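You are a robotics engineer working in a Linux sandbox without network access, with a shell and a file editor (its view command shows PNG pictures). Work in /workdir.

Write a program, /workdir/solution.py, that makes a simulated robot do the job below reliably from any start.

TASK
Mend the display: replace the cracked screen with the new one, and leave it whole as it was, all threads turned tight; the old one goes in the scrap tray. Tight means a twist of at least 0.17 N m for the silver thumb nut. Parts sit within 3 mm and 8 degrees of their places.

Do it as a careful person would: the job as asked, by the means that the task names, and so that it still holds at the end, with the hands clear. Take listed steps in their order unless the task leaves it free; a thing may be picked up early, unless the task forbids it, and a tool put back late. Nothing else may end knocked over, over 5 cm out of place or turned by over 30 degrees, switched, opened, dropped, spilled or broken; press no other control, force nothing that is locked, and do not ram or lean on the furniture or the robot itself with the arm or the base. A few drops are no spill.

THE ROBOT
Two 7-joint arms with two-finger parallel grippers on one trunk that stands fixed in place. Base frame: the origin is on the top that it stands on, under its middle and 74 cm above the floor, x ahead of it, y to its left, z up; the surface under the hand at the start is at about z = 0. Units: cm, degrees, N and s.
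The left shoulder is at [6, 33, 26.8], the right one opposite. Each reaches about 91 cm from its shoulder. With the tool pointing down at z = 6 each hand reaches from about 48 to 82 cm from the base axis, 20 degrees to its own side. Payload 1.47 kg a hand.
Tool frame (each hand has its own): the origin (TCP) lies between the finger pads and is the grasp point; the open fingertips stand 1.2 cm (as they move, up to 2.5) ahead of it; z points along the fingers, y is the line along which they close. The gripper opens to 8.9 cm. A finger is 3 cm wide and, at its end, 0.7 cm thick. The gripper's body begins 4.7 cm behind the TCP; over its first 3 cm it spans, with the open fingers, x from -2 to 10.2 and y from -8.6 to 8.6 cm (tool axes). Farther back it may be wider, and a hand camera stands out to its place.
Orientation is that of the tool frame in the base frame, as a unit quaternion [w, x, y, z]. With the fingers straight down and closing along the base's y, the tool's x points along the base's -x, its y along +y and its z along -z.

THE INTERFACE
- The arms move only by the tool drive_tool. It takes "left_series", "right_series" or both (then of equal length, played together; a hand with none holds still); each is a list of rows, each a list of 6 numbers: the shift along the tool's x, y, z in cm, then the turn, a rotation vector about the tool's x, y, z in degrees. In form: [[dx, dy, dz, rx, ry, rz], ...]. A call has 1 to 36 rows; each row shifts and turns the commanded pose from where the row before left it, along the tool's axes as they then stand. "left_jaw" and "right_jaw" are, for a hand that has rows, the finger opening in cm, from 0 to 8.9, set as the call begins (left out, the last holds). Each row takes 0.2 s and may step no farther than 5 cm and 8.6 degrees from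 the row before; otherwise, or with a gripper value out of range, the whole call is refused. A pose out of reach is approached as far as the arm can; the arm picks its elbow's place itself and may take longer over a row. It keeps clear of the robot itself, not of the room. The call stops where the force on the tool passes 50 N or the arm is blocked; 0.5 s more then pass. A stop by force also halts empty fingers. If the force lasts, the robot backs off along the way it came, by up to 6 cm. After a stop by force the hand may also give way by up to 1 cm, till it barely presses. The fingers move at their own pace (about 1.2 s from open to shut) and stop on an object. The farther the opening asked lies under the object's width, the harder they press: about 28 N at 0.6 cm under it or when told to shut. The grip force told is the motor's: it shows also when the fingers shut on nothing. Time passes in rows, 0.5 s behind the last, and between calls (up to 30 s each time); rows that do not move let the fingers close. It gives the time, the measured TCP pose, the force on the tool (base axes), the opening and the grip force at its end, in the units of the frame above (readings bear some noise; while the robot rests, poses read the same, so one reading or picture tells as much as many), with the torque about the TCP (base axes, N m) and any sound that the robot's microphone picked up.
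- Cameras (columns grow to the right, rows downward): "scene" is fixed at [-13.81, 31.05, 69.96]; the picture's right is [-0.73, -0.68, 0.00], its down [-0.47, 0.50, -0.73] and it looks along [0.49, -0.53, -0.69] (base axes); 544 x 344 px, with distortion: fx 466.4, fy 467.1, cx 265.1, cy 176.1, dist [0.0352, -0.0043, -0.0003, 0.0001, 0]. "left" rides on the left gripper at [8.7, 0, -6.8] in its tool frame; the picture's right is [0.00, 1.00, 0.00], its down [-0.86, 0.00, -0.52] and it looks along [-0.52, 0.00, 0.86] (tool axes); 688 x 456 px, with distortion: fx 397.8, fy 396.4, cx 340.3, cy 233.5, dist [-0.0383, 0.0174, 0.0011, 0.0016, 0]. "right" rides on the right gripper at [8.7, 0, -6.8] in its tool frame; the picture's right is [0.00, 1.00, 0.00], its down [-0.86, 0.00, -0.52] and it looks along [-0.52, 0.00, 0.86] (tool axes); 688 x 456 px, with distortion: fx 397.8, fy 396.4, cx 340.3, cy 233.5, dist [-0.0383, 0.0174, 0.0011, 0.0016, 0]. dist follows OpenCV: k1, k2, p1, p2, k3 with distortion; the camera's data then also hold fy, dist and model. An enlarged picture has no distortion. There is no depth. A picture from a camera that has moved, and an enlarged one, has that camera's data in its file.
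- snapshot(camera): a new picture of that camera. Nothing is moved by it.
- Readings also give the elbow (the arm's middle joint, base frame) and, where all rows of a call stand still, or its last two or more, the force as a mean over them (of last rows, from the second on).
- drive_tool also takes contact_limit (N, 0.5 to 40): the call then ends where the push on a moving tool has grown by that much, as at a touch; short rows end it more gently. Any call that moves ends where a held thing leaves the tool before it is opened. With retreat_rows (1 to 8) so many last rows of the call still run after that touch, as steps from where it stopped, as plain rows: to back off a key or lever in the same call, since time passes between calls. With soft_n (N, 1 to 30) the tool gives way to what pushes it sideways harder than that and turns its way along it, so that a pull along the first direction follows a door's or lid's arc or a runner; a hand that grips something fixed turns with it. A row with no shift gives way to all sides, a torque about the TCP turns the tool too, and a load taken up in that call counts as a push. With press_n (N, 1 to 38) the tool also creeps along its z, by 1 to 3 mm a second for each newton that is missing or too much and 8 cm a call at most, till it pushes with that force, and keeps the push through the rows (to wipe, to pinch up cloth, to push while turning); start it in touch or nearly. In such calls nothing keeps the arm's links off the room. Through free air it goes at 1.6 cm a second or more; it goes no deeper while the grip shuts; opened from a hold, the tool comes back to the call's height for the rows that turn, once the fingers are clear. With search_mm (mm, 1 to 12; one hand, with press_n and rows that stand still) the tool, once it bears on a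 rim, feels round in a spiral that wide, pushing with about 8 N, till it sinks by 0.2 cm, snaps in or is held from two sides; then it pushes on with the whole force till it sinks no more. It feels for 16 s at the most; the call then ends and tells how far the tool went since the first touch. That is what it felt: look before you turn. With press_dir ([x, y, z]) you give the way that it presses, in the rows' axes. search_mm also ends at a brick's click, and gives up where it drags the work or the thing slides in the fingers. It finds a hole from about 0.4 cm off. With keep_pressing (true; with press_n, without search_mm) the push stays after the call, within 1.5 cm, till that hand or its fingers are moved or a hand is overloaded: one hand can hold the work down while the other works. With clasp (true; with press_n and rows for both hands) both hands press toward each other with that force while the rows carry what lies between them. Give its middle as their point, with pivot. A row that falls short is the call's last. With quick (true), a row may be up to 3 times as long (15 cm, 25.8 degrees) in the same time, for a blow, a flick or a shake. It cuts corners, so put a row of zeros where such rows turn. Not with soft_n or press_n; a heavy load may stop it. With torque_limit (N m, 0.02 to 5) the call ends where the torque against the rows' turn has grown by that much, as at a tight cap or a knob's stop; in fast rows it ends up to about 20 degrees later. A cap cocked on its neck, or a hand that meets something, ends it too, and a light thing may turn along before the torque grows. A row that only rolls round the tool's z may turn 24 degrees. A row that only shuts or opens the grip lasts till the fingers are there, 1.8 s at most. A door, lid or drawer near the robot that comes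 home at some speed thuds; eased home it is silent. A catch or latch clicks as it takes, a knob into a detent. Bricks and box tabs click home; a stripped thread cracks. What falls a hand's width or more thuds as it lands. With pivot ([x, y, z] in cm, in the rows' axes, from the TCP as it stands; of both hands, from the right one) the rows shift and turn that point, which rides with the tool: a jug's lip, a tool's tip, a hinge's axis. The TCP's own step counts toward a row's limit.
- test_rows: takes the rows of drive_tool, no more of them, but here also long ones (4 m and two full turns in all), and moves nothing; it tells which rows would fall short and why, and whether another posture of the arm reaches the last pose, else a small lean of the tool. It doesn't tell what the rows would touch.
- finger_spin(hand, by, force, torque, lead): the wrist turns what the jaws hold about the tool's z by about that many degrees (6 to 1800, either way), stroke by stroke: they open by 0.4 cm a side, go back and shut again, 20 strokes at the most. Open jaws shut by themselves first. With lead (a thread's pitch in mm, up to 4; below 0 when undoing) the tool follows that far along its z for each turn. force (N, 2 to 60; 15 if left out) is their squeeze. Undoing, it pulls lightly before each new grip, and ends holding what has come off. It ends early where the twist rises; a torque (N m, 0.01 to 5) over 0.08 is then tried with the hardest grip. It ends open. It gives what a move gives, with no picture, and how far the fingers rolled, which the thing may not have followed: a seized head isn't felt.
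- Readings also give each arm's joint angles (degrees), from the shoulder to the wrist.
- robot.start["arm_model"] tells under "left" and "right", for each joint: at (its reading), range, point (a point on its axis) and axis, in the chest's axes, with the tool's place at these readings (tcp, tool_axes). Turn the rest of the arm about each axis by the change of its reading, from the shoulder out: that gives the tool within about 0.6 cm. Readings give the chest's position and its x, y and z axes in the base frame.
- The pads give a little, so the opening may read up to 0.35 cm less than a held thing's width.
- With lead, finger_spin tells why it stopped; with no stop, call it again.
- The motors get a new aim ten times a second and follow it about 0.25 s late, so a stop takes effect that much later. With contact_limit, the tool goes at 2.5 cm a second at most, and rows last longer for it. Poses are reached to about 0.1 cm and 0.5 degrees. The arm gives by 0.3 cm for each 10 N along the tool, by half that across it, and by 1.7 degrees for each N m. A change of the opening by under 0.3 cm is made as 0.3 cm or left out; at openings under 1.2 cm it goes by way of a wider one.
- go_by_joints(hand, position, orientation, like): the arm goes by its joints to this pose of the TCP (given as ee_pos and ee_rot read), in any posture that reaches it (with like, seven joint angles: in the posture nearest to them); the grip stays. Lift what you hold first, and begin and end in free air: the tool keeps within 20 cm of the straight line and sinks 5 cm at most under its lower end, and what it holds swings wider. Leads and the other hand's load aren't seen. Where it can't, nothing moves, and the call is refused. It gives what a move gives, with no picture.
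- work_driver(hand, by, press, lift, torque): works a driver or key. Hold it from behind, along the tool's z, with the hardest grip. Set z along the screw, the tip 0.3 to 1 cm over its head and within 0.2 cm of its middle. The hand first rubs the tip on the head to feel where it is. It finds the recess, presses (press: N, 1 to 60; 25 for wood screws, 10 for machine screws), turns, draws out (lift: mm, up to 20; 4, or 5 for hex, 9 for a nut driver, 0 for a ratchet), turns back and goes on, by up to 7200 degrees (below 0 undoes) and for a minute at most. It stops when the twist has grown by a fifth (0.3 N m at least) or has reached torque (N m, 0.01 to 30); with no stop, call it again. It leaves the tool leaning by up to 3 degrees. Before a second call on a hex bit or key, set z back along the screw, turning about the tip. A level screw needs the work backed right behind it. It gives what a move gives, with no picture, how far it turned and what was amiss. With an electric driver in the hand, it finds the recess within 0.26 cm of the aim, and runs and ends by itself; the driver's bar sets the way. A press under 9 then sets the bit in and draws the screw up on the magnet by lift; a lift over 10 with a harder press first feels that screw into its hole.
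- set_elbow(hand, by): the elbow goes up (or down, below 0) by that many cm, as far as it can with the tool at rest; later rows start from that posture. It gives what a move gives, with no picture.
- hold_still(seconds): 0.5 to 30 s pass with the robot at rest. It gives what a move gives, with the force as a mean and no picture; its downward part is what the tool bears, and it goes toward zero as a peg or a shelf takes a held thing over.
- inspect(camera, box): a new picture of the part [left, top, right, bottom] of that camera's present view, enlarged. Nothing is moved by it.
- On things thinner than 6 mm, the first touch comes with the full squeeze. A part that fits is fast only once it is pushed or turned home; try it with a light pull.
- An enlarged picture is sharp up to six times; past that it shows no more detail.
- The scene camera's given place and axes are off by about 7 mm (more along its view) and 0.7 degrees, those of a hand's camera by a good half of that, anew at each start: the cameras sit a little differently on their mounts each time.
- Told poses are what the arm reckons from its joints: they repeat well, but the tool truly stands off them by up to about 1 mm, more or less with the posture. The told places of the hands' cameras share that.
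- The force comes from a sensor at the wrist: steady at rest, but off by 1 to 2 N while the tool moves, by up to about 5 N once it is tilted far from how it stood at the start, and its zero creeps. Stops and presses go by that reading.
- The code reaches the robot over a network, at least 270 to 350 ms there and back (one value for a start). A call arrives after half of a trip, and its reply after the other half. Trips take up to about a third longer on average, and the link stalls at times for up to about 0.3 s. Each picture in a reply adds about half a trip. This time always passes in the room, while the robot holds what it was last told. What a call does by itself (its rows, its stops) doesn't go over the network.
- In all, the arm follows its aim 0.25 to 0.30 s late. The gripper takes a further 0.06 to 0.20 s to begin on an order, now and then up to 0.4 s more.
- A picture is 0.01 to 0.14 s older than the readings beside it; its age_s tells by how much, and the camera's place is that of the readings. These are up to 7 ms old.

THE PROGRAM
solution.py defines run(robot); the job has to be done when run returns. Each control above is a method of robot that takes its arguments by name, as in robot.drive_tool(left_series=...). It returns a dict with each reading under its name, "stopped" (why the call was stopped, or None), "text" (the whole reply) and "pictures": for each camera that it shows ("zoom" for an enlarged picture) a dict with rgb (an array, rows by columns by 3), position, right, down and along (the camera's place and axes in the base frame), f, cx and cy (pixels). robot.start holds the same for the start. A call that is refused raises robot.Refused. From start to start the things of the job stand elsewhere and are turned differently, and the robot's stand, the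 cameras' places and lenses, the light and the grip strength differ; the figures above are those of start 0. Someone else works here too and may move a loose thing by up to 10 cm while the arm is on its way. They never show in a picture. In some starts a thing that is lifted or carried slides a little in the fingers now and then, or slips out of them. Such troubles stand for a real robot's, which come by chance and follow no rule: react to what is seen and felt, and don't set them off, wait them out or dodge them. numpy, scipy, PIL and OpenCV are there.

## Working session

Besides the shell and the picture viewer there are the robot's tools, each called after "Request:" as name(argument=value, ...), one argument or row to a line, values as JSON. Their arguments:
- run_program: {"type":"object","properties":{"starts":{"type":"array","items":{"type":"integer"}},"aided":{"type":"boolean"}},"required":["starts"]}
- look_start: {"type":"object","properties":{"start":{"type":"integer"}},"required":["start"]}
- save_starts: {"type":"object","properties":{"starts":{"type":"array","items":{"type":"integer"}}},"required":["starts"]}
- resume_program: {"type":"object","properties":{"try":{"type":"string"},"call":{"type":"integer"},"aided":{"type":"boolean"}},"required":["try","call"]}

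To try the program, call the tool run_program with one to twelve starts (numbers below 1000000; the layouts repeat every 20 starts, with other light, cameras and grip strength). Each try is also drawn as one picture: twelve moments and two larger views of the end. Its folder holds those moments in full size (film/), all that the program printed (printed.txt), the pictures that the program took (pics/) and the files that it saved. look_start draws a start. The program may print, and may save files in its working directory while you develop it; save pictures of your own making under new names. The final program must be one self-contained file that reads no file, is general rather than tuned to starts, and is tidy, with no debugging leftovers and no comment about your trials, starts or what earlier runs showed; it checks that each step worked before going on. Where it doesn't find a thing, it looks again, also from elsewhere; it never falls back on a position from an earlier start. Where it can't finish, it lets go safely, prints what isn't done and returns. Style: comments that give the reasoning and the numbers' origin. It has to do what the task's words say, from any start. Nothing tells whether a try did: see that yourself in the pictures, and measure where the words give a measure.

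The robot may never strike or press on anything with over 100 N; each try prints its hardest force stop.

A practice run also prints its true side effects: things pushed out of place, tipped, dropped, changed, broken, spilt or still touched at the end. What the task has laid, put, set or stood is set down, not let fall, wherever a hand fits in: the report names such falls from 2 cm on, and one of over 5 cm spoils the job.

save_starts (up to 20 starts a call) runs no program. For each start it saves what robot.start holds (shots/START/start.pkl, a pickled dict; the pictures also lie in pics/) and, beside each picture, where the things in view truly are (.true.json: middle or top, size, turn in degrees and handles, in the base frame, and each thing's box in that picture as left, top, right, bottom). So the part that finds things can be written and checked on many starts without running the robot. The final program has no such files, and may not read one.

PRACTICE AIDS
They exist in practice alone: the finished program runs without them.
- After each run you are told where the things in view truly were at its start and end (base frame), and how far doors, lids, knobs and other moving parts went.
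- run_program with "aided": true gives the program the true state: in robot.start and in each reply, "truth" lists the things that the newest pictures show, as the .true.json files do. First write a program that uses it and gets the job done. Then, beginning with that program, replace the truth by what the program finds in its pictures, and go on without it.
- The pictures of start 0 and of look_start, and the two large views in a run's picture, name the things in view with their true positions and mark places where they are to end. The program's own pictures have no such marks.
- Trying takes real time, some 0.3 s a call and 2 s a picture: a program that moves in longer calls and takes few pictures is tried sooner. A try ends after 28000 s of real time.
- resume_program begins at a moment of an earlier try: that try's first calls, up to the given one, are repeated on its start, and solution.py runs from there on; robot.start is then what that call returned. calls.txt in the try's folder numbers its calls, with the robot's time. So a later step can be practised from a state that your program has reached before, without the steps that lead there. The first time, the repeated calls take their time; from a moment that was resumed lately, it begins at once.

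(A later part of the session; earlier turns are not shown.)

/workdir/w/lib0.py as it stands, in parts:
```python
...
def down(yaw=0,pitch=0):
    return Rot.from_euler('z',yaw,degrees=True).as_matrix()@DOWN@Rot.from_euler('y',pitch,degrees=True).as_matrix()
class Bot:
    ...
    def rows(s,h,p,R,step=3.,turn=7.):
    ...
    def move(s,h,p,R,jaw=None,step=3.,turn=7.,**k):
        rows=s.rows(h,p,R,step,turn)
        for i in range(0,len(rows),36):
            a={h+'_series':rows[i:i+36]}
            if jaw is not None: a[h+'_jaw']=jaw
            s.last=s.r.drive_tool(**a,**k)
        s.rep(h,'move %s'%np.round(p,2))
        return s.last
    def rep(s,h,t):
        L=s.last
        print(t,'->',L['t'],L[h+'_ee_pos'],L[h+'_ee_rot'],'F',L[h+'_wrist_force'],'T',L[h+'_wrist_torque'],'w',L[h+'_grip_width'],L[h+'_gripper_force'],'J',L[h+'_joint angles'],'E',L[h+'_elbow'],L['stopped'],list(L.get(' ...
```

```bash
cd /workdir/runs/003_start0/pics; ls *.png; grep move ../printed.txt | head -14; python3 -c "
import cv2,numpy as np,glob
f=sorted(glob.glob('*.png'))[3:]
a=[cv2.resize(cv2.imread(x),(688,456)) for x in f]
cv2.imwrite('/workdir/w/a.png',np.vstack([np.hstack(a[:2]),np.hstack(a[2:4]),np.hstack(a[4:6])])[::-1,::-1])
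cv2.imwrite('/workdir/w/b.png',np.vstack([np.hstack(a[6:8]),np.hstack(a[8:10]),np.hstack(a[10:12])]))
"
```

```text
000_left.png
000_right.png
000_scene.png
005_right.png
007_right.png
008_zoom.png
009_zoom.png
010_zoom.png
012_zoom.png
015_right.png
022_right.png
023_zoom.png
027_right.png
029_right.png
034_scene.png
move [30 25 35] -> 3.1 [30.01, 25.01, 34.94] [0.0, -0.001, 1.0, -0.001] F [-0.1, 0.0, -0.5] T [0.0, -0.01, 0.0] w 8.88 0.0 J [35.7, -44.9, -10.6, 133.1, -7.4, 91.3, -151.9] E [-7.2, 43.69, 51.19] None []
move [ 30 -19  30] -> 5.1 [29.99, -18.97, 30.0] [0.0, -0.001, 1.0, 0.0] F [0.0, -0.2, -0.3] T [0.02, -0.02, 0.01] w 8.88 0.1 J [-45.0, -67.6, 41.9, 135.5, 39.1, 102.1, 163.5] E [-9.61, -12.38, 41.6] None []
move [ 38 -19  28] -> 6.7 [38.04, -19.07, 27.98] [0.213, 0.003, 0.977, -0.001] F [0.2, -0.1, 0.1] T [0.01, 0.03, 0.0] w 8.88 0.1 J [-44.2, -78.8, 48.2, 147.4, 56.5, 77.7, 160.1] E [-11.41, -10.58, 35.9] None []
move [ 38 -19  20] -> 8.7 [38.07, -19.02, 19.97] [0.219, -0.001, 0.976, 0.0] F [0.1, -0.6, -0.1] T [0.06, 0.0, 0.03] w 8.88 0.1 J [-39.7, -82.0, 61.0, 157.1, 69.1, 69.6, 158.8] E [-13.08, -11.21, 33.41] None []
move [ 28 -14  22] -> 12.8 [27.93, -14.06, 22.06] [0.002, -0.001, 1.0, 0.001] F [0.2, -0.1, 0.1] T [0.01, 0.02, 0.0] w 8.88 0.0 J [-36.2, -74.4, 52.3, 145.0, 50.2, 96.5, 170.9] E [-13.6, -13.49, 37.81] None []
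move [ 22 -14   4] -> 14.8 [23.77, -13.92, 9.37] [-0.001, -0.001, 1.0, 0.0] F [0.0, -0.1, 0.0] T [0.01, -0.01, 0.0] w 8.88 0.0 J [-23.1, -82.9, 71.6, 161.5, 70.3, 89.1, 174.3] E [-18.62, -17.1, 32.11] None []
move [ 22 -14  12] -> 16.4 [21.99, -14.05, 12.0] [0.002, -0.001, 1.0, 0.001] F [0.2, 0.3, 0.1] T [-0.04, 0.04, 0.0] w 8.88 0.0 J [-21.8, -91.6, 65.1, 161.6, 66.8, 99.0, 175.0] E [-19.49, -17.71, 28.2] None []
move [ 28 -14  12] -> 20.0 [27.98, -13.99, 11.94] [-0.001, -0.705, 0.709, 0.002] F [0.0, 0.1, 0.0] T [-0.01, 0.0, 0.0] w 8.88 0.0 J [-31.1, -70.0, 68.0, 155.3, 62.1, 80.7, 82.3] E [-14.49, -15.0, 38.71] None []
move [ 28 -26  12] -> 21.8 [28.0, -26.01, 12.08] [0.001, -0.706, 0.708, -0.001] F [0.4, -0.1, -0.1] T [0.01, 0.06, 0.0] w 8.88 0.1 J [-36.3, -69.8, 56.4, 166.8, 53.2, 77.3, 65.2] E [-12.82, -13.81, 39.66] None []
move [ 28 -26   6] -> 23.8 [27.96, -26.02, 5.98] [-0.003, -0.706, 0.708, -0.001] F [0.0, -0.1, -0.6] T [0.0, 0.01, 0.0] w 8.88 0.1 J [-12.7, -35.2, 41.5, 174.1, 36.2, 39.9, 84.0] E [-6.59, -26.59, 53.02] None []
move [ 28 -26  14] -> 26.2 [27.99, -26.03, 14.0] [-0.002, 0.71, -0.705, 0.0] F [-0.1, 0.0, -0.2] T [-0.01, -0.01, 0.0] w 8.88 0.0 J [-12.5, -52.5, 31.9, 168.0, 28.4, 62.7, 84.1] E [-13.39, -25.9, 48.2] None []
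move [25.5  5.5 14. ] -> 29.2 [25.61, 5.61, 13.99] [-0.003, -0.706, 0.708, -0.001] F [0.2, -0.2, -0.2] T [0.02, 0.02, 0.0] w 8.88 0.1 J [-30.3, -29.3, 88.5, 130.2, 35.8, 56.7, 126.4] E [-3.58, -21.3, 52.41] None []
move [25.5  5.5  5. ] -> 31.2 [25.59, 5.52, 4.99] [0.001, -0.706, 0.708, -0.001] F [-0.1, -0.3, 0.1] T [0.04, -0.03, 0.0] w 8.88 0.0 J [-46.5, -33.2, 110.0, 133.5, 47.0, 44.5, 119.7] E [-2.49, -16.9, 50.29] None []
move [25.5  5.5 14. ] -> 33.5 [25.46, 5.36, 14.0] [0.002, -0.706, 0.708, -0.001] F [0.0, 0.4, 0.1] T [-0.07, 0.01, 0.0] w 8.88 0.0 J [-28.2, -27.9, 87.1, 131.4, 34.6, 55.3, 127.3] E [-3.4, -22.01, 52.81] None []
```

View /workdir/w/a.png

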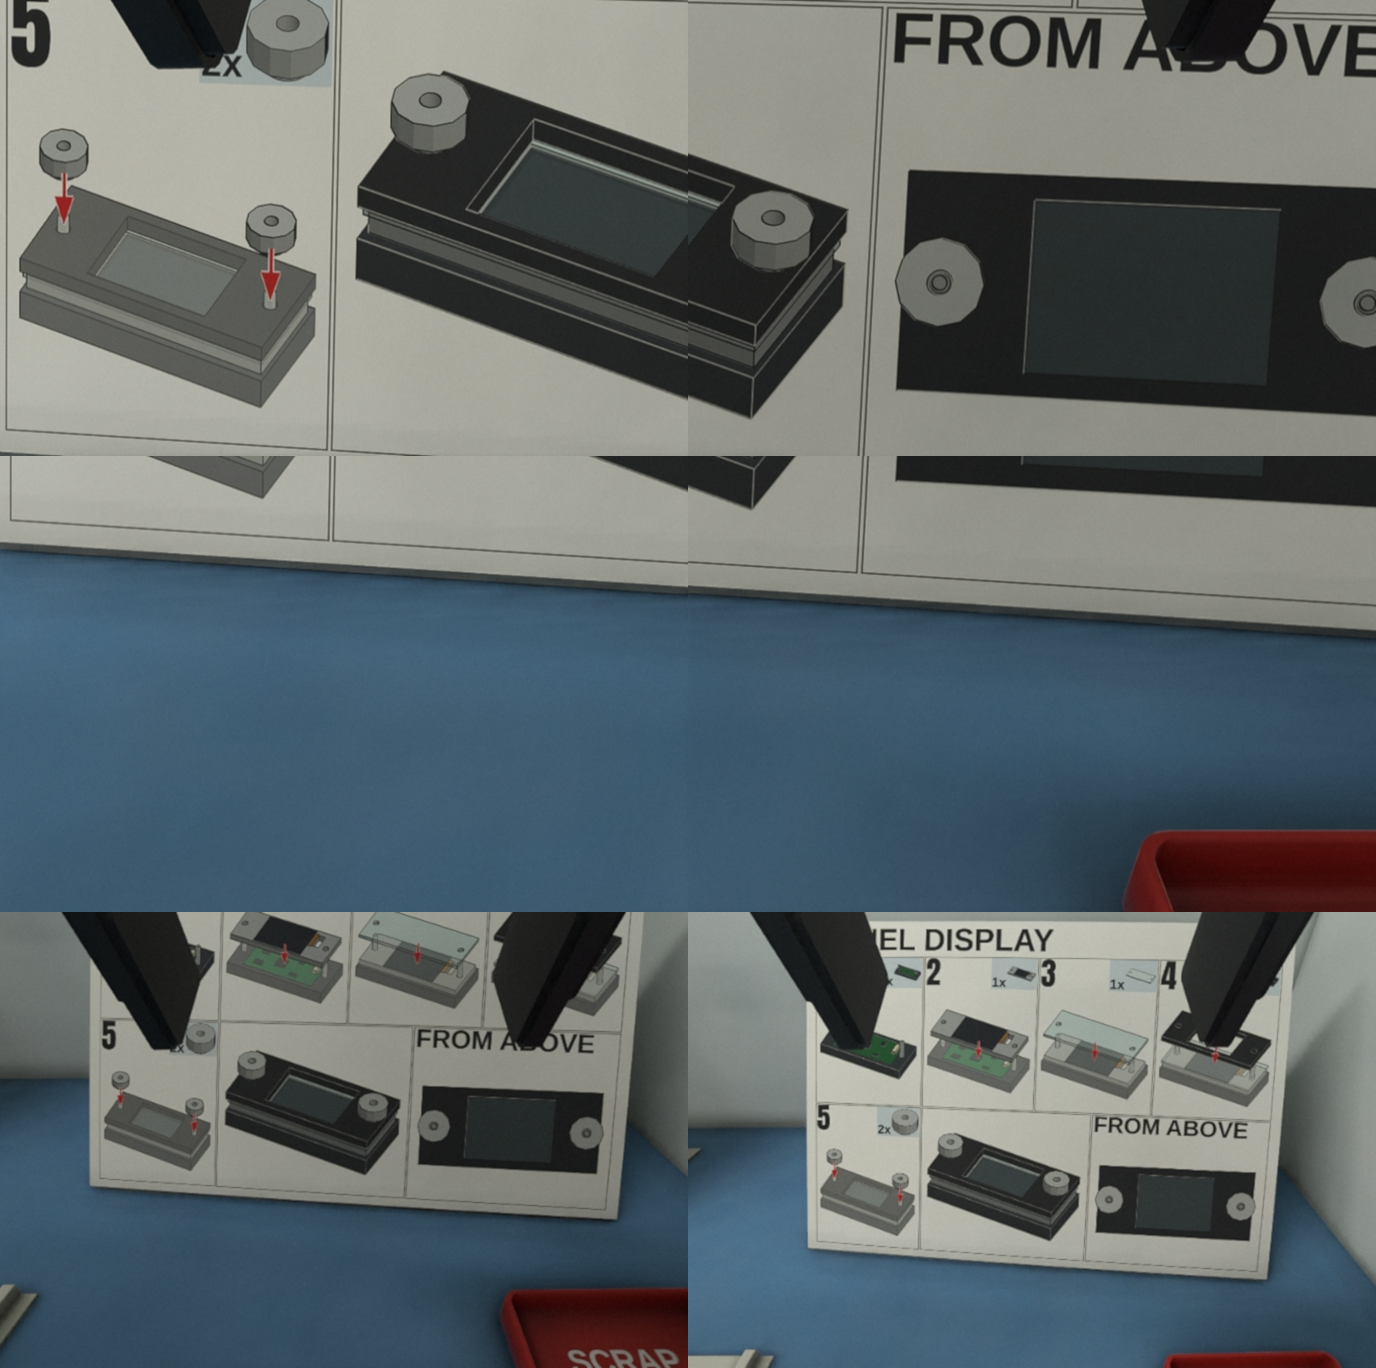

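View /workdir/w/b.png

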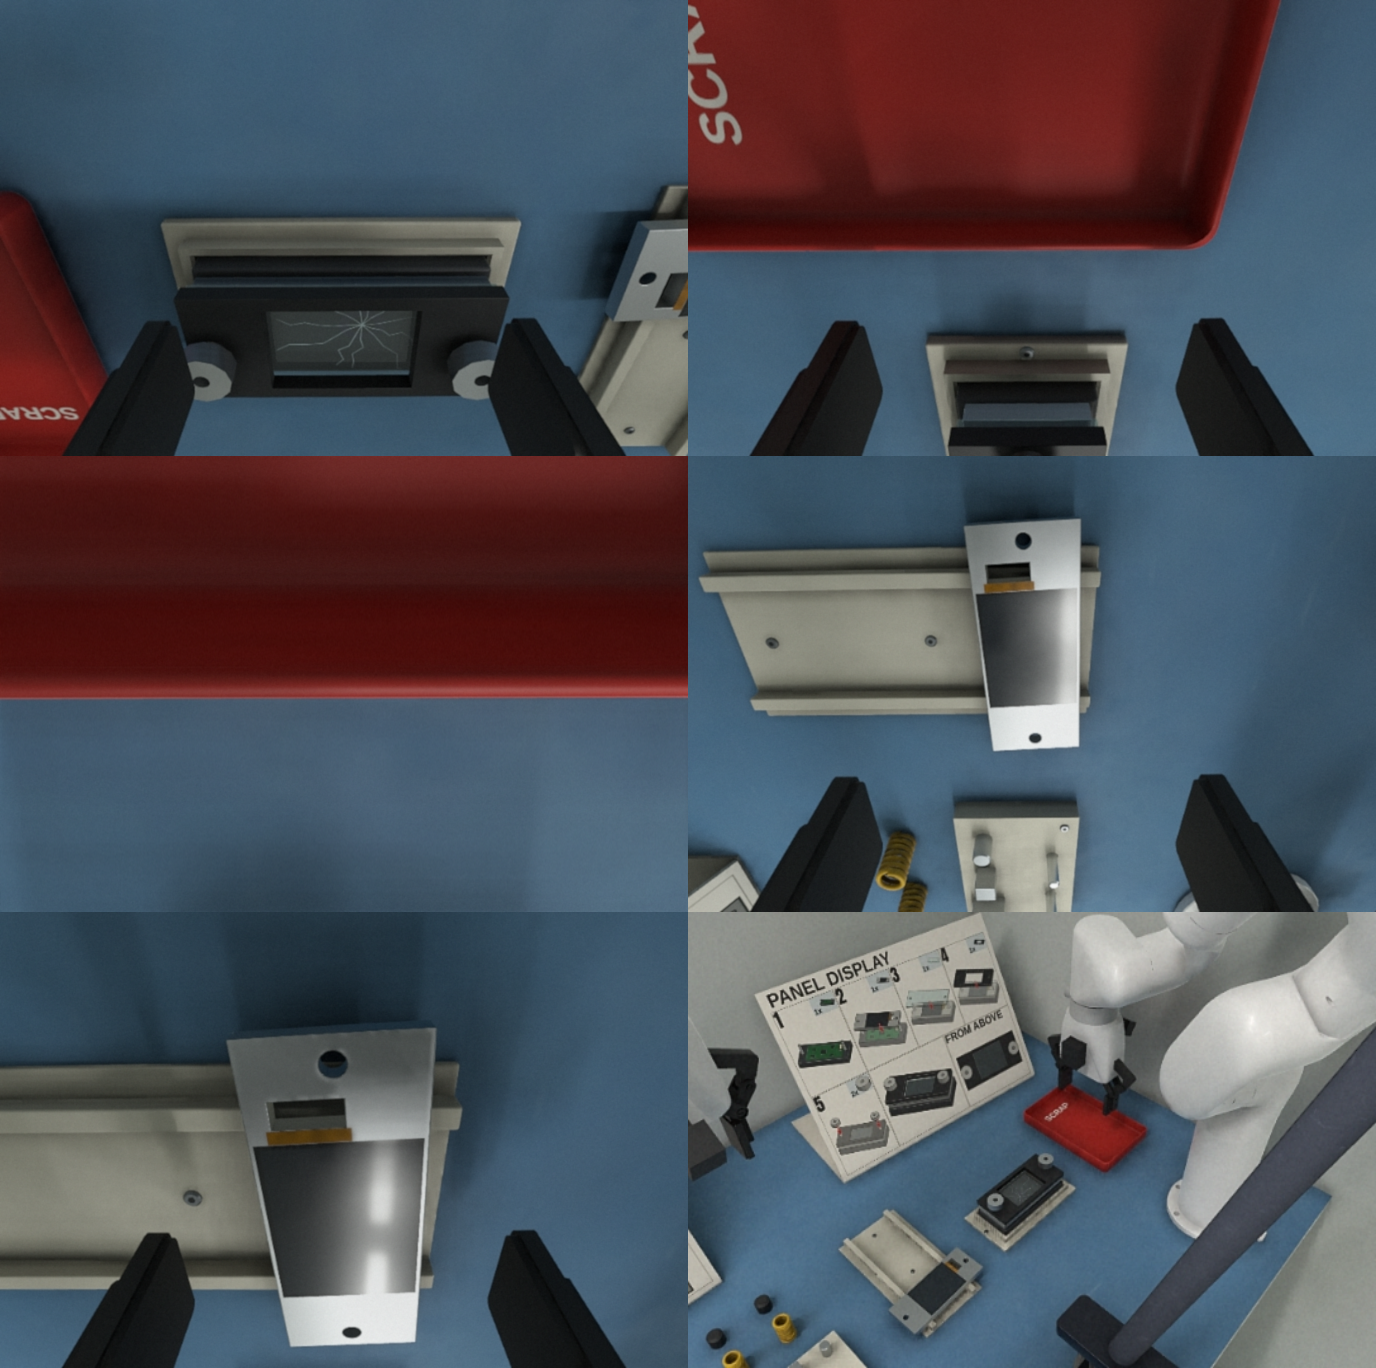

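```bash
cd /workdir; cat w/lib0.py > solution.py; cat >> solution.py <<'E'
def tr(r,name='nut'):
    print('   truth',[(t['name'],t.get('centre'),t['yaw'],t.get('tilt')) for t in r.get('truth',[]) if name in t['name']])
def extra(r):
    print('   ',[l for l in r['text'].split('\n') if not l.startswith(('left_','right_','chest','t:'))])
def run(robot):
    b=Bot(robot); H='right'
    b.move('left',[30,25,35],down(0))
    b.move(H,[28,-20,25],down(0))
    b.move(H,[28,-14,14],down(90))
    def raw(rows,**k):
        b.last=robot.drive_tool(right_series=rows,**k); b.rep(H,str(rows[0])+str(len(rows))); extra(b.last)
    for i in range(3): raw([[0,0,0,0,0,0]])
    for i in range(4): raw([[0.03,0,0,0,0,0]])
    for i in range(4): raw([[-0.03,0,0,0,0,0]])
    for i in range(2): raw([[0,0,0,0,0,0.2]])
    for i in range(2): raw([[0,0,0,0,0,-0.2]])
    raw([[0,0,2,0,0,0]]*2); raw([[0,0,-2,0,0,0]]*2);raw([[0,0,2,0,0,0]]*2); raw([[0,0,-2,0,0,0]]*2)
    b.last=robot.hold_still(seconds=3); b.rep(H,'still')
    # touch the table
    b.move(H,[39,-14,12],down(90))
    for w in (8.9,7,6,5.2,2.4):
        b.move(H,[39,-14,3.2],down(90),jaw=w)
        raw([[0,0,0,0,0,0]]*4)
        raw([[0,0,0.1,0,0,0]]*24,contact_limit=3)
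        raw([[0,0,0,0,0,0]]*3)
    b.move(H,[39,-14,12],down(90),jaw=4.5)
    b.move(H,[28,-8.4,12],down(90))
    b.move(H,[28,-8.4,7.0],down(90))
    b.move(H,[28,-8.4,7.0],down(90))
    tr(robot.snapshot(camera=H))
    for i in range(3):
        b.last=robot.finger_spin(hand=H,by=-720,lead=-1.0,force=30); b.rep(H,'spin'); extra(b.last)
        tr(robot.snapshot(camera=H))
        if b.last['right_gripper_force']>5: break
E
```

```text
(no output)
```

Request:
run_program(
  starts=[0],
  aided=true,
)

```text
start 0: the program ran to its end; ended at 273 s after 55 calls; force stops 0; side effects: none; picture: runs/004_start0/film.png
truly, at the start (base frame, cm): new screen middle [25.5, 5.5, 1.6], turned -87.0 degrees; clear cover window middle [28.0, -14.0, 3.2], turned -90.0 degrees; black front bezel middle [28.0, -14.0, 3.8], turned -90.0 degrees; silver thumb nut middle [28.0, -8.4, 4.9], turned -90.0 degrees; silver thumb nut middle [28.0, -19.6, 4.9], turned -90.0 degrees; cracked screen middle [28.0, -14.0, 2.6], turned -90.0 degrees; scrap tray top [31.5, -34.0, 0.4], turned -90.0 degrees; scrap tray middle [31.5, -34.0, 1.1], turned -90.0 degrees; panel back case middle [28.0, -14.0, 2.9], turned -90.0 degrees; display leaflet middle [59.6, -19.3, 13.3], turned -95.0 degrees; yellow die spring middle [35.5, 22.5, 1.9], turned -90.0 degrees; black stop cap middle [41.5, 22.5, 0.9], turned -90.0 degrees; black stop cap middle [41.5, 29.0, 0.9], turned -90.0 degrees
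truly, at the end (base frame, cm): new screen middle [25.5, 5.5, 1.6], turned -87.0 degrees; clear cover window middle [27.9, -13.9, 3.2], turned -90.0 degrees; black front bezel middle [27.9, -13.9, 3.8], turned -90.0 degrees; silver thumb nut middle [27.9, -8.3, 5.5], turned -97.0 degrees; silver thumb nut middle [27.9, -19.5, 4.9], turned -90.0 degrees; cracked screen middle [27.9, -13.9, 2.6], turned -90.0 degrees; scrap tray top [31.5, -34.0, 0.4], turned -90.0 degrees; panel back case middle [27.9, -13.9, 2.9], turned -90.0 degrees; scrap tray middle [31.5, -34.0, 1.1], turned -90.0 degrees; pilot punch middle [28.9, 20.6, 1.8], turned -90.0 degrees; yellow die spring middle [35.5, 22.5, 1.9], turned -90.0 degrees; display leaflet middle [59.6, -19.3, 13.3], turned -95.0 degrees; square punch middle [28.9, 24.6, 1.8], turned -90.0 degrees; yellow die spring middle [35.5, 29.0, 1.9], turned -90.0 degrees; black stop cap middle [41.5, 22.5, 0.9], turned -90.0 degrees; black stop cap middle [41.5, 29.0, 0.9], turned -90.0 degrees
e tool's z of: [100.0, -290.0]", "stopped in row 8 (right hand): the force on the tool changed by as much as was asked; the commanded pose now lies on the row's line, as far along as the tool got"]
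[0, 0, 0, 0, 0, 0]3 -> 75.3 [38.99, -13.99, 2.56] [0.001, -0.707, 0.707, 0.001] F [-0.2, -0.1, 0.3] T [0.0, 0.03, -0.01] w 2.4 0.0 J [-70.5, -35.5, 105.3, 143.1, 57.0, 42.1, 79.2] E [4.7, -14.21, 49.92] None []
    ["right joints allow a turn about the tool's z of: [100.0, -290.0]"]
move [ 39 -14  12] -> 77.0 [38.93, -14.02, 12.02] [0.001, -0.707, 0.707, 0.001] F [0.1, 0.2, -0.4] T [-0.04, 0.03, 0.0] w 4.51 0.0 J [-50.4, -36.2, 77.9, 141.6, 44.2, 56.3, 86.4] E [-0.5, -17.1, 51.1] None []
move [28.  -8.4 12. ] -> 78.8 [28.03, -8.49, 11.94] [0.001, -0.707, 0.707, 0.001] F [0.3, 0.0, -0.5] T [-0.01, 0.05, -0.02] w 4.48 0.1 J [-23.3, -48.6, 69.7, 150.1, 51.9, 63.6, 98.1] E [-11.11, -20.3, 47.6] None []
move [28.  -8.4  7. ] -> 80.1 [27.97, -8.44, 7.0] [0.0, -0.707, 0.707, -0.003] F [0.4, -0.1, -0.1] T [-0.01, 0.06, 0.0] w 4.48 0.0 J [-28.7, -44.3, 81.4, 152.1, 57.8, 54.2, 96.3] E [-9.02, -18.9, 48.3] None []
move [28.  -8.4  7. ] -> 81.2 [28.01, -8.27, 7.0] [0.001, 0.707, -0.707, -0.001] F [0.3, 0.1, -0.3] T [-0.03, 0.06, -0.01] w 4.48 0.0 J [-29.1, -43.9, 81.4, 151.8, 57.9, 54.3, 96.1] E [-8.69, -18.89, 48.5] None []
   truth [('silver thumb nut', [28.0, -8.4, 4.9], -90.0, 0), ('silver thumb nut', [28.0, -19.6, 4.9], -90.0, 0)]
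spin -> 136.5 [27.98, -8.31, 7.41] [0.009, 0.709, 0.705, -0.001] F [0.1, -0.1, -0.2] T [0.0, 0.01, -0.01] w 3.59 0.1 J [19.2, -11.0, 31.1, 156.3, 8.4, 33.6, -46.9] E [3.99, -30.79, 56.4] None []
    ['fingers rolled: -720.0', 'strokes: 5']
   truth [('silver thumb nut', [28.0, -8.4, 5.1], -91.0, 0), ('silver thumb nut', [28.0, -19.6, 4.9], -90.0, 0)]
spin -> 204.3 [27.88, -8.36, 7.63] [0.015, 0.708, 0.706, 0.006] F [0.1, -0.2, -0.5] T [0.01, 0.01, -0.01] w 3.59 0.1 J [28.3, -11.3, 22.0, 157.1, 4.4, 33.0, -43.7] E [4.18, -31.7, 56.5] None []
    ['fingers rolled: -720.0', 'strokes: 6']
   truth [('silver thumb nut', [28.0, -8.4, 5.3], -92.0, 0), ('silver thumb nut', [28.0, -19.6, 4.9], -90.0, 0)]
spin -> 271.9 [27.82, -8.3, 7.89] [0.018, 0.705, 0.709, 0.008] F [0.3, -0.1, -0.3] T [-0.01, 0.06, 0.0] w 3.67 0.1 J [32.0, -11.7, 18.4, 157.3, 2.7, 33.2, -42.5] E [4.19, -32.21, 56.51] None []
    ['fingers rolled: -720.0', 'strokes: 6']
   truth [('silver thumb nut', [27.9, -8.3, 5.5], -97.0, 0), ('silver thumb nut', [27.9, -19.5, 4.9], -90.0, 0)]
```

```bash
cd /workdir; cut -c1-420 $(ls -d runs/* | tail -1)/printed.txt | sed 's/ J .*E \[[^]]*\]//' | grep -v '^    \["right joints allow[^,]*, [^,]*\]$'
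```

```text
move [30 25 35] -> 2.9 [29.94, 25.0, 34.93] [0.0, -0.001, 1.0, -0.002] F [-0.1, 0.3, -0.1] T [-0.04, -0.02, 0.0] w 8.88 0.1 None []
move [ 28 -20  25] -> 5.0 [27.99, -19.98, 25.03] [-0.001, 0.0, 1.0, -0.003] F [0.1, 0.0, 0.0] T [0.01, 0.02, 0.0] w 8.88 0.1 None []
move [ 28 -14  14] -> 8.4 [28.04, -14.06, 13.9] [0.001, -0.706, 0.708, 0.003] F [0.3, -0.2, 0.0] T [0.02, 0.04, 0.0] w 8.88 0.0 None []
[0, 0, 0, 0, 0, 0]1 -> 9.4 [28.05, -14.07, 13.93] [0.002, -0.705, 0.71, 0.003] F [0.0, -0.3, 0.0] T [0.04, 0.0, 0.0] w 8.88 0.0 None []
[0, 0, 0, 0, 0, 0]1 -> 10.4 [28.05, -14.07, 13.93] [0.002, -0.705, 0.71, 0.003] F [0.2, -0.3, -0.1] T [0.03, 0.03, 0.0] w 8.88 0.1 None []
[0, 0, 0, 0, 0, 0]1 -> 11.4 [28.05, -14.07, 13.93] [0.002, -0.705, 0.71, 0.003] F [0.1, -0.1, -0.1] T [0.0, 0.02, 0.01] w 8.88 0.0 None []
[0.03, 0, 0, 0, 0, 0]1 -> 12.6 [28.05, -14.07, 13.93] [0.002, -0.705, 0.71, 0.003] F [0.3, -0.2, 0.0] T [0.02, 0.04, 0.0] w 8.88 0.1 None []
[0.03, 0, 0, 0, 0, 0]1 -> 13.6 [28.05, -14.07, 13.93] [0.002, -0.705, 0.71, 0.003] F [0.1, -0.1, 0.0] T [0.01, 0.01, 0.0] w 8.88 0.1 None []
[0.03, 0, 0, 0, 0, 0]1 -> 14.6 [28.05, -14.07, 13.93] [0.002, -0.705, 0.71, 0.003] F [0.0, -0.1, -0.1] T [0.0, 0.01, 0.0] w 8.88 0.1 None []
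[0.03, 0, 0, 0, 0, 0]1 -> 15.7 [28.05, -14.07, 13.93] [0.002, -0.705, 0.71, 0.003] F [0.2, -0.1, -0.2] T [0.01, 0.03, 0.0] w 8.88 0.1 None []
[-0.03, 0, 0, 0, 0, 0]1 -> 16.7 [28.05, -14.07, 13.93] [0.002, -0.705, 0.71, 0.003] F [0.1, -0.1, -0.1] T [0.01, 0.02, 0.0] w 8.88 0.0 None []
[-0.03, 0, 0, 0, 0, 0]1 -> 17.8 [28.05, -14.07, 13.93] [0.002, -0.705, 0.71, 0.003] F [0.3, -0.1, -0.1] T [0.0, 0.05, 0.0] w 8.88 0.0 None []
[-0.03, 0, 0, 0, 0, 0]1 -> 18.8 [28.05, -14.07, 13.93] [0.002, -0.705, 0.71, 0.003] F [-0.1, -0.1, 0.1] T [0.0, -0.02, 0.01] w 8.88 0.1 None []
[-0.03, 0, 0, 0, 0, 0]1 -> 19.9 [28.05, -14.07, 13.93] [0.002, -0.705, 0.71, 0.003] F [0.1, -0.2, -0.2] T [0.02, 0.01, 0.0] w 8.88 0.1 None []
[0, 0, 0, 0, 0, 0.2]1 -> 20.9 [28.05, -14.07, 13.93] [0.002, -0.705, 0.71, 0.003] F [0.2, -0.1, -0.1] T [0.01, 0.03, 0.01] w 8.88 0.1 None []
[0, 0, 0, 0, 0, 0.2]1 -> 22.0 [28.05, -14.07, 13.93] [0.002, -0.705, 0.71, 0.003] F [0.1, -0.1, -0.1] T [0.0, 0.02, 0.01] w 8.88 0.0 None []
[0, 0, 0, 0, 0, -0.2]1 -> 23.0 [28.05, -14.07, 13.93] [0.002, -0.705, 0.71, 0.003] F [0.2, 0.0, -0.1] T [0.0, 0.03, 0.01] w 8.88 0.1 None []
[0, 0, 0, 0, 0, -0.2]1 -> 24.1 [28.05, -14.07, 13.93] [0.002, -0.705, 0.71, 0.003] F [0.0, -0.1, 0.0] T [0.01, 0.01, 0.01] w 8.88 0.1 None []
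[0, 0, 2, 0, 0, 0]2 -> 25.3 [28.1, -14.01, 9.94] [0.001, -0.705, 0.71, 0.004] F [0.2, -0.1, -0.1] T [0.0, 0.01, 0.01] w 8.88 0.0 None []
[0, 0, -2, 0, 0, 0]2 -> 26.5 [28.01, -14.04, 13.91] [0.002, -0.705, 0.71, 0.003] F [0.1, -0.3, -0.3] T [0.05, 0.01, 0.0] w 8.88 0.0 None []
[0, 0, 2, 0, 0, 0]2 -> 27.7 [28.02, -14.02, 10.0] [0.001, -0.705, 0.709, 0.003] F [0.1, -0.2, 0.2] T [0.03, 0.02, 0.0] w 8.88 0.0 None []
[0, 0, -2, 0, 0, 0]2 -> 28.9 [28.02, -14.01, 13.92] [0.002, -0.705, 0.709, 0.002] F [0.2, -0.4, -0.1] T [0.06, 0.04, 0.0] w 8.88 0.1 None []
still -> 32.8 [28.02, -14.01, 13.92] [0.002, -0.705, 0.709, 0.003] F [0.5, -0.3, -0.3] T [0.05, 0.06, 0.0] w 8.88 0.1 None []
move [ 39 -14  12] -> 34.4 [39.07, -13.88, 12.08] [-0.001, 0.708, -0.706, 0.001] F [-0.2, 0.4, -0.1] T [-0.06, -0.03, 0.0] w 8.88 0.1 None []
move [ 39.  -14.    3.2] -> 35.9 [38.95, -14.2, 3.17] [0.001, 0.707, -0.707, 0.001] F [0.2, -0.5, -0.1] T [0.06, 0.03, 0.0] w 8.88 0.0 None []
[0, 0, 0, 0, 0, 0]4 -> 37.5 [38.94, -14.16, 3.18] [0.0, 0.708, -0.706, 0.001] F [0.3, -0.3, -0.2] T [0.04, 0.04, 0.0] w 8.88 0.1 None []
[0, 0, 0.1, 0, 0, 0]24 -> 42.7 [39.0, -14.12, 1.28] [0.001, 0.708, -0.706, 0.001] F [-0.3, 0.1, 0.2] T [0.0, -0.01, 0.0] w 8.88 0.2 stopped in row 21 (right hand): the force on the tool changed by as much as was asked; the commanded pose now lies on the row's line, as far along as the tool got []
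    ["right joints allow a turn about the tool's z of: [100.0, -290.0]", "stopped in row 21 (right hand): the force on the tool changed by as much as was asked; the commanded pose now lies on the row's line, as far along as the tool got"]
[0, 0, 0, 0, 0, 0]3 -> 44.1 [39.0, -14.13, 1.28] [0.001, 0.707, -0.707, 0.001] F [-0.2, 0.1, 0.0] T [0.02, 0.01, -0.01] w 8.88 0.1 None []
move [ 39.  -14.    3.2] -> 45.6 [38.97, -14.03, 3.18] [0.001, 0.707, -0.707, 0.001] F [0.1, -0.2, -0.3] T [0.02, 0.02, -0.01] w 6.99 0.1 None []
[0, 0, 0, 0, 0, 0]4 -> 47.3 [38.97, -14.02, 3.17] [0.001, 0.707, -0.707, 0.001] F [0.0, -0.4, -0.3] T [0.05, -0.01, -0.01] w 6.99 0.1 None []
[0, 0, 0.1, 0, 0, 0]24 -> 51.2 [38.99, -13.99, 1.92] [0.0, 0.707, -0.707, 0.001] F [-0.1, 0.3, 0.7] T [0.0, 0.02, 0.01] w 6.99 0.1 stopped in row 15 (right hand): the force on the tool changed by as much as was asked; the commanded pose now lies on the row's line, as far along as the tool got []
    ["right joints allow a turn about the tool's z of: [100.0, -290.0]", "stopped in row 15 (right hand): the force on the tool changed by as much as was asked; the commanded pose now lies on the row's line, as far along as the tool got"]
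[0, 0, 0, 0, 0, 0]3 -> 52.6 [38.99, -14.0, 1.93] [0.001, 0.707, -0.707, 0.001] F [0.1, 0.4, 0.0] T [-0.03, 0.02, 0.0] w 6.99 0.3 None []
move [ 39.  -14.    3.2] -> 53.6 [38.96, -14.07, 3.14] [0.0, 0.707, -0.707, 0.001] F [0.2, 0.1, -0.6] T [-0.02, 0.04, -0.01] w 5.99 0.0 None []
[0, 0, 0, 0, 0, 0]4 -> 55.2 [38.97, -14.03, 3.13] [0.001, 0.707, -0.707, 0.001] F [-0.1, -0.1, -0.4] T [0.0, -0.01, 0.0] w 5.99 0.1 None []
[0, 0, 0.1, 0, 0, 0]24 -> 58.6 [39.02, -13.94, 2.16] [0.001, 0.707, -0.707, 0.001] F [0.2, 0.2, 0.0] T [-0.04, 0.04, 0.0] w 5.99 0.1 stopped in row 13 (right hand): the force on the tool changed by as much as was asked; the commanded pose now lies on the row's line, as far along as the tool got []
    ["right joints allow a turn about the tool's z of: [100.0, -290.0]", "stopped in row 13 (right hand): the force on the tool changed by as much as was asked; the commanded pose now lies on the row's line, as far along as the tool got"]
[0, 0, 0, 0, 0, 0]3 -> 60.1 [39.02, -13.94, 2.16] [0.001, 0.707, -0.707, 0.001] F [0.3, 0.0, 0.1] T [-0.02, 0.06, 0.0] w 5.99 0.1 None []
move [ 39.  -14.    3.2] -> 61.6 [38.94, -14.08, 3.16] [0.003, -0.707, 0.707, 0.001] F [0.0, 0.0, -0.2] T [0.0, 0.01, -0.01] w 5.32 0.1 None []
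[0, 0, 0, 0, 0, 0]4 -> 63.4 [38.94, -14.09, 3.16] [0.003, -0.707, 0.707, 0.001] F [0.0, 0.0, -0.2] T [0.0, 0.01, -0.01] w 5.29 0.1 None []
[0, 0, 0.1, 0, 0, 0]24 -> 66.6 [39.01, -14.04, 2.41] [0.001, -0.707, 0.707, 0.001] F [0.2, 0.3, 1.0] T [-0.08, -0.05, 0.0] w 4.32 0.8 stopped in row 12 (right hand): the force on the tool changed by as much as was asked; the commanded pose now lies on the row's line, as far along as the tool got []
    ["right joints allow a turn about the tool's z of: [100.0, -290.0]", "stopped in row 12 (right hand): the force on the tool changed by as much as was asked; the commanded pose now lies on the row's line, as far along as the tool got"]
[0, 0, 0, 0, 0, 0]3 -> 68.1 [38.99, -14.06, 2.29] [0.001, -0.707, 0.707, 0.001] F [1.4, 0.1, 1.0] T [-0.01, 0.09, 0.01] w 5.21 0.0 None []
move [ 39.  -14.    3.2] -> 69.7 [39.01, -14.01, 3.15] [0.001, -0.707, 0.707, 0.001] F [0.2, 0.0, -0.3] T [0.0, 0.05, -0.01] w 2.4 0.1 None []
[0, 0, 0, 0, 0, 0]4 -> 71.3 [39.01, -14.02, 3.15] [0.001, -0.707, 0.707, 0.001] F [0.0, -0.3, -0.2] T [0.04, 0.02, -0.02] w 2.4 0.0 None []
[0, 0, 0.1, 0, 0, 0]24 -> 73.9 [38.99, -13.99, 2.56] [0.001, -0.707, 0.707, 0.001] F [-0.2, 0.2, 0.6] T [-0.04, 0.04, -0.01] w 2.4 0.0 stopped in row 8 (right hand): the force on the tool changed by as much as was asked; the commanded pose now lies on the row's line, as far along as the tool got []
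    ["right joints allow a turn about the tool's z of: [100.0, -290.0]", "stopped in row 8 (right hand): the force on the tool changed by as much as was asked; the commanded pose now lies on the row's line, as far along as the tool got"]
[0, 0, 0, 0, 0, 0]3 -> 75.3 [38.99, -13.99, 2.56] [0.001, -0.707, 0.707, 0.001] F [-0.2, -0.1, 0.3] T [0.0, 0.03, -0.01] w 2.4 0.0 None []
move [ 39 -14  12] -> 77.0 [38.93, -14.02, 12.02] [0.001, -0.707, 0.707, 0.001] F [0.1, 0.2, -0.4] T [-0.04, 0.03, 0.0] w 4.51 0.0 None []
move [28.  -8.4 12. ] -> 78.8 [28.03, -8.49, 11.94] [0.001, -0.707, 0.707, 0.001] F [0.3, 0.0, -0.5] T [-0.01, 0.05, -0.02] w 4.48 0.1 None []
move [28.  -8.4  7. ] -> 80.1 [27.97, -8.44, 7.0] [0.0, -0.707, 0.707, -0.003] F [0.4, -0.1, -0.1] T [-0.01, 0.06, 0.0] w 4.48 0.0 None []
move [28.  -8.4  7. ] -> 81.2 [28.01, -8.27, 7.0] [0.001, 0.707, -0.707, -0.001] F [0.3, 0.1, -0.3] T [-0.03, 0.06, -0.01] w 4.48 0.0 None []
   truth [('silver thumb nut', [28.0, -8.4, 4.9], -90.0, 0), ('silver thumb nut', [28.0, -19.6, 4.9], -90.0, 0)]
spin -> 136.5 [27.98, -8.31, 7.41] [0.009, 0.709, 0.705, -0.001] F [0.1, -0.1, -0.2] T [0.0, 0.01, -0.01] w 3.59 0.1 None []
    ['fingers rolled: -720.0', 'strokes: 5']
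   truth [('silver thumb nut', [28.0, -8.4, 5.1], -91.0, 0), ('silver thumb nut', [28.0, -19.6, 4.9], -90.0, 0)]
spin -> 204.3 [27.88, -8.36, 7.63] [0.015, 0.708, 0.706, 0.006] F [0.1, -0.2, -0.5] T [0.01, 0.01, -0.01] w 3.59 0.1 None []
    ['fingers rolled: -720.0', 'strokes: 6']
   truth [('silver thumb nut', [28.0, -8.4, 5.3], -92.0, 0), ('silver thumb nut', [28.0, -19.6, 4.9], -90.0, 0)]
spin -> 271.9 [27.82, -8.3, 7.89] [0.018, 0.705, 0.709, 0.008] F [0.3, -0.1, -0.3] T [-0.01, 0.06, 0.0] w 3.67 0.1 None []
    ['fingers rolled: -720.0', 'strokes: 6']
   truth [('silver thumb nut', [27.9, -8.3, 5.5], -97.0, 0), ('silver thumb nut', [27.9, -19.5, 4.9], -90.0, 0)]
```

```bash
cd /workdir; cat > w/lib1.py <<'E'
import numpy as np, cv2, pickle, time
from scipy.spatial.transform import Rotation as Rot
np.set_printoptions(precision=3,suppress=True,linewidth=200)
def quat_R(q): return Rot.from_quat([q[1],q[2],q[3],q[0]]).as_matrix()
def R_quat(R):
    q=Rot.from_matrix(R).as_quat(); return [float(q[3]),float(q[0]),float(q[1]),float(q[2])]
DOWN=np.diag([-1.,1,-1])
def down(yaw=0,pitch=0,roll=0):
    return Rot.from_euler('z',yaw,degrees=True).as_matrix()@DOWN@Rot.from_euler('yx',[pitch,roll],degrees=True).as_matrix()
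def tip(w): return 1.28+np.sqrt(5.5**2-(w/2-0.9)**2)-4.204
def tr(r,name='nut'):
    print('   truth',[(t['name'],t.get('centre'),t['yaw'],t.get('tilt')) for t in r.get('truth',[]) if any(n in t['name'] for n in name.split())])
class Arm:
    def __init__(s,robot,h):
        s.r=robot; s.h=h; s.last=robot.start; s.p,s.R=s.pose(); s.t0=time.time()
    def pose(s): return np.array(s.last[s.h+'_ee_pos']),quat_R(s.last[s.h+'_ee_rot'])
    def raw(s,rows,jaw=None,tag='raw',**k):
        a={s.h+'_series':[[float(v) for v in r] for r in rows]}
        if jaw is not None: a[s.h+'_jaw']=jaw
        s.last=s.r.drive_tool(**a,**k)
        p0=s.p.copy()
        for r in rows:
            s.p=s.p+s.R@np.array(r[:3],float); s.R=s.R@Rot.from_rotvec(np.radians(r[3:])).as_matrix()
        if s.last['stopped'] or 'press_n' in k:
            d=s.R[:,2]; s.p=s.p+d*((s.pose()[0]-s.p)@d)
        s.rep(tag); return s.last
    def move(s,p,R=None,jaw=None,step=3.,turn=7.,**k):
        if R is None: R=s.R
        p=np.array(p,float)
        rv=Rot.from_matrix(s.R.T@R).as_rotvec()
        n=int(max(1,np.ceil(np.linalg.norm(p-s.p)/step),np.ceil(np.degrees(np.linalg.norm(rv))/turn)))
        out=[];Rc=s.R
        for i in range(n):
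            out.append(list(Rc.T@(p-s.p)/n)+list(np.degrees(rv)/n))
            Rc=Rc@Rot.from_rotvec(rv/n).as_matrix()
        for i in range(0,n,36):
            s.raw(out[i:i+36],jaw,'move',**k)
            if s.last['stopped']: break
        return s.last
    def gbj(s,p,R,like=None):
        s.last=s.r.go_by_joints(hand=s.h,position=[float(v) for v in p],orientation=R_quat(R),like=like or s.last[s.h+'_joint angles'])
        s.p=np.array(p,float); s.R=R; s.rep('gbj')
    def jaw(s,w,n=1): return s.raw([[0]*6]*n,w,'jaw')
    def rep(s,t):
        L=s.last;h=s.h;p,R=s.pose()
        ex=[l for l in L['text'].split('\n') if not l.startswith(('left_','right_','chest','t:','right joints allow','left joints allow'))]
        print('%s t%.0f/%.0f'%(t,L['t'],time.time()-s.t0),p,'err',p-s.p,np.degrees(Rot.from_matrix(R@s.R.T).as_rotvec()).round(2),'F',L[h+'_wrist_force'],'T',L[h+'_wrist_torque'],'w',L[h+'_grip_width'],L[h+'_gripper_force'],'J',np.round(L[h+'_joint angles']).astype(int).tolist(),ex or '')
E
cat w/lib1.py > solution.py; cat >> solution.py <<'E'
def run(robot):
    l=Arm(robot,'left'); l.move([30,25,35],down(0))
    a=Arm(robot,'right'); H='right'
    a.move([28,-20,25],down(0))
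    a.move([28,-14,14],down(90))
    a.gbj([28,-14,14],down(90))
    a.gbj([28,-14,14.3],down(90))
    a.move([28,-8.4,12],down(90),jaw=4.0)
    a.gbj([28,-8.4,12],down(90),like=[10,-15,40,155,15,38,70])
    a.move([28,-8.4,7.0])
    a.raw([[0,0,0,0,0,20]]*3)
    for i in range(13):
        a.jaw(1.9)
        a.raw([[0,0,-0.1*20/360,0,0,-20]]*15,tag='turn')
        z=a.p[2]
        a.raw([[0,0,-0.05,0,0,0]]*6,contact_limit=3,tag='pull')
        if not a.last['stopped']: break
        a.move([28,-8.4,z])
        a.jaw(3.6)
        a.raw([[0,0,0,0,0,20]]*15,tag='back')
        if i%3==0: tr(robot.snapshot(camera=H))
    a.move([28,-8.4,12])
    tr(robot.snapshot(camera=H),'nut case')
E
```

```text
(no output)
```

Request:
run_program(
  starts=[0],
  aided=true,
)

```text
start 0: the program ran to its end; ended at 26 s after 14 calls; force stops 0; side effects: rp case was pushed out of place; rp nut0 is still touched; picture: runs/005_start0/film.png
truly, at the start (base frame, cm): new screen middle [25.5, 5.5, 1.6], turned -87.0 degrees; clear cover window middle [28.0, -14.0, 3.2], turned -90.0 degrees; black front bezel middle [28.0, -14.0, 3.8], turned -90.0 degrees; silver thumb nut middle [28.0, -8.4, 4.9], turned -90.0 degrees; silver thumb nut middle [28.0, -19.6, 4.9], turned -90.0 degrees; cracked screen middle [28.0, -14.0, 2.6], turned -90.0 degrees; scrap tray top [31.5, -34.0, 0.4], turned -90.0 degrees; scrap tray middle [31.5, -34.0, 1.1], turned -90.0 degrees; panel back case middle [28.0, -14.0, 2.9], turned -90.0 degrees; display leaflet middle [59.6, -19.3, 13.3], turned -95.0 degrees; yellow die spring middle [35.5, 22.5, 1.9], turned -90.0 degrees; black stop cap middle [41.5, 22.5, 0.9], turned -90.0 degrees; black stop cap middle [41.5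, 29.0, 0.9], turned -90.0 degrees
truly, at the end (base frame, cm): new screen middle [25.5, 5.5, 1.6], turned -87.0 degrees; clear cover window middle [28.1, -14.0, 8.2], turned -89.0 degrees; black front bezel middle [28.1, -14.1, 8.8], turned -89.0 degrees; silver thumb nut middle [28.0, -8.5, 10.2], turned -145.0 degrees; silver thumb nut middle [28.3, -19.7, 9.8], turned -89.0 degrees; cracked screen middle [28.1, -14.0, 7.6], turned -89.0 degrees; scrap tray top [31.5, -34.0, 0.4], turned -90.0 degrees; panel back case middle [28.1, -14.0, 7.9], turned -89.0 degrees; scrap tray middle [31.5, -34.0, 1.1], turned -90.0 degrees; pilot punch middle [28.9, 20.6, 1.8], turned -90.0 degrees; display leaflet middle [59.6, -19.3, 13.3], turned -95.0 degrees; square punch middle [28.9, 24.6, 1.8], turned -90.0 degrees; yellow die spring middle [35.5, 22.5, 1.9], turned -90.0 degrees; yellow die spring middle [35.5, 29.0, 1.9], turned -90.0 degrees; black stop cap middle [41.5, 22.5, 0.9], turned -90.0 degrees; black stop cap middle [41.5, 29.0, 0.9], turned -90.0 degrees
move t3/1 [30.01 25.01 34.94] err [ 0.01  0.01 -0.06] [-0.11  0.    0.11] F [-0.1, 0.0, -0.5] T [0.0, -0.01, 0.0] w 8.88 0.0 J [36, -45, -11, 133, -7, 91, -152] 
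move t5/1 [ 28.02 -19.97  25.  ] err [0.02 0.03 0.  ] [-0.11 -0.    0.11] F [0.1, -0.1, -0.3] T [0.01, 0.0, 0.01] w 8.88 0.0 J [-40, -74, 44, 146, 42, 99, 162] 
move t8/2 [ 27.99 -13.98  13.98] err [-0.01  0.02 -0.02] [-0.24  0.24 -0.16] F [0.1, -0.2, 0.4] T [0.04, 0.0, 0.0] w 8.88 0.0 J [-22, -55, 60, 155, 49, 70, 91] 
gbj t10/2 [ 27.98 -14.01  13.98] err [-0.02 -0.01 -0.02] [-0.08  0.24  0.16] F [-0.1, 0.2, 0.0] T [-0.03, -0.01, -0.01] w 8.88 0.0 J [-21, -54, 59, 156, 48, 69, 92] 
gbj t11/3 [ 28.   -13.98  14.27] err [ 0.    0.02 -0.03] [-0.08  0.08  0.16] F [-0.1, 0.1, 0.0] T [-0.02, -0.02, -0.01] w 8.88 0.0 J [-19, -53, 58, 156, 46, 68, 93] 
move t12/3 [27.96 -8.4  11.96] err [-0.04 -0.   -0.04] [-0.16  0.    0.  ] F [0.0, -0.3, 0.3] T [0.03, 0.02, 0.0] w 4.0 0.1 J [-23, -48, 70, 150, 51, 63, 99] 
gbj t14/4 [27.98 -8.44 12.  ] err [-0.02 -0.04  0.  ] [ 0.16 -0.    0.  ] F [0.2, -0.3, -0.2] T [0.04, 0.03, 0.0] w 4.0 0.0 J [-16, -38, 65, 151, 43, 56, 105] 
move t15/4 [27.99 -8.37  7.04] err [-0.01  0.03  0.04] [0.   0.16 0.  ] F [-0.2, 0.1, 0.1] T [0.0, -0.03, 0.0] w 4.0 0.0 J [-24, -31, 77, 154, 46, 44, 105] 
raw t16/4 [27.95 -8.4   6.95] err [-0.05  0.   -0.05] [-0.22 -0.06 -0.09] F [0.0, -0.2, -0.1] T [0.02, 0.01, 0.01] w 4.0 0.0 J [-28, -43, 81, 152, 57, 53, 157] 
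jaw t18/6 [27.94 -8.38  6.95] err [-0.06  0.02 -0.05] [-0.14  0.08  0.13] F [0.0, -0.3, 0.3] T [0.04, 0.01, -0.02] w 2.32 17.7 J [-28, -43, 81, 152, 57, 53, 157] 
turn t22/9 [27.99 -8.44  7.1 ] err [-0.01  -0.04   0.017] [ 0.22 -0.06 -0.02] F [-0.3, 0.3, -0.7] T [0.13, -0.03, -0.01] w 2.27 16.5 J [16, -11, 34, 157, 12, 33, -110] 
pull t24/11 [27.98 -8.42  7.35] err [-0.02  -0.02  -0.033] [ 0.19 -0.17 -0.27] F [0.5, -0.5, -2.5] T [0.14, 0.03, -0.02] w 2.24 16.3 J [16, -12, 34, 157, 12, 33, -110] 
move t25/12 [27.97 -8.45 12.01] err [-0.03 -0.05  0.01] [ 0.33 -0.09 -0.27] F [-0.1, 0.1, -3.2] T [0.15, 0.0, 0.0] w 2.24 16.1 J [16, -21, 33, 154, 16, 44, -114] 
   truth [('silver thumb nut', [28.0, -8.5, 10.2], -145.0, 2), ('silver thumb nut', [28.3, -19.7, 9.7], -89.0, 2), ('panel back case', [28.1, -14.0, 7.8], -89.0, 2)]
```

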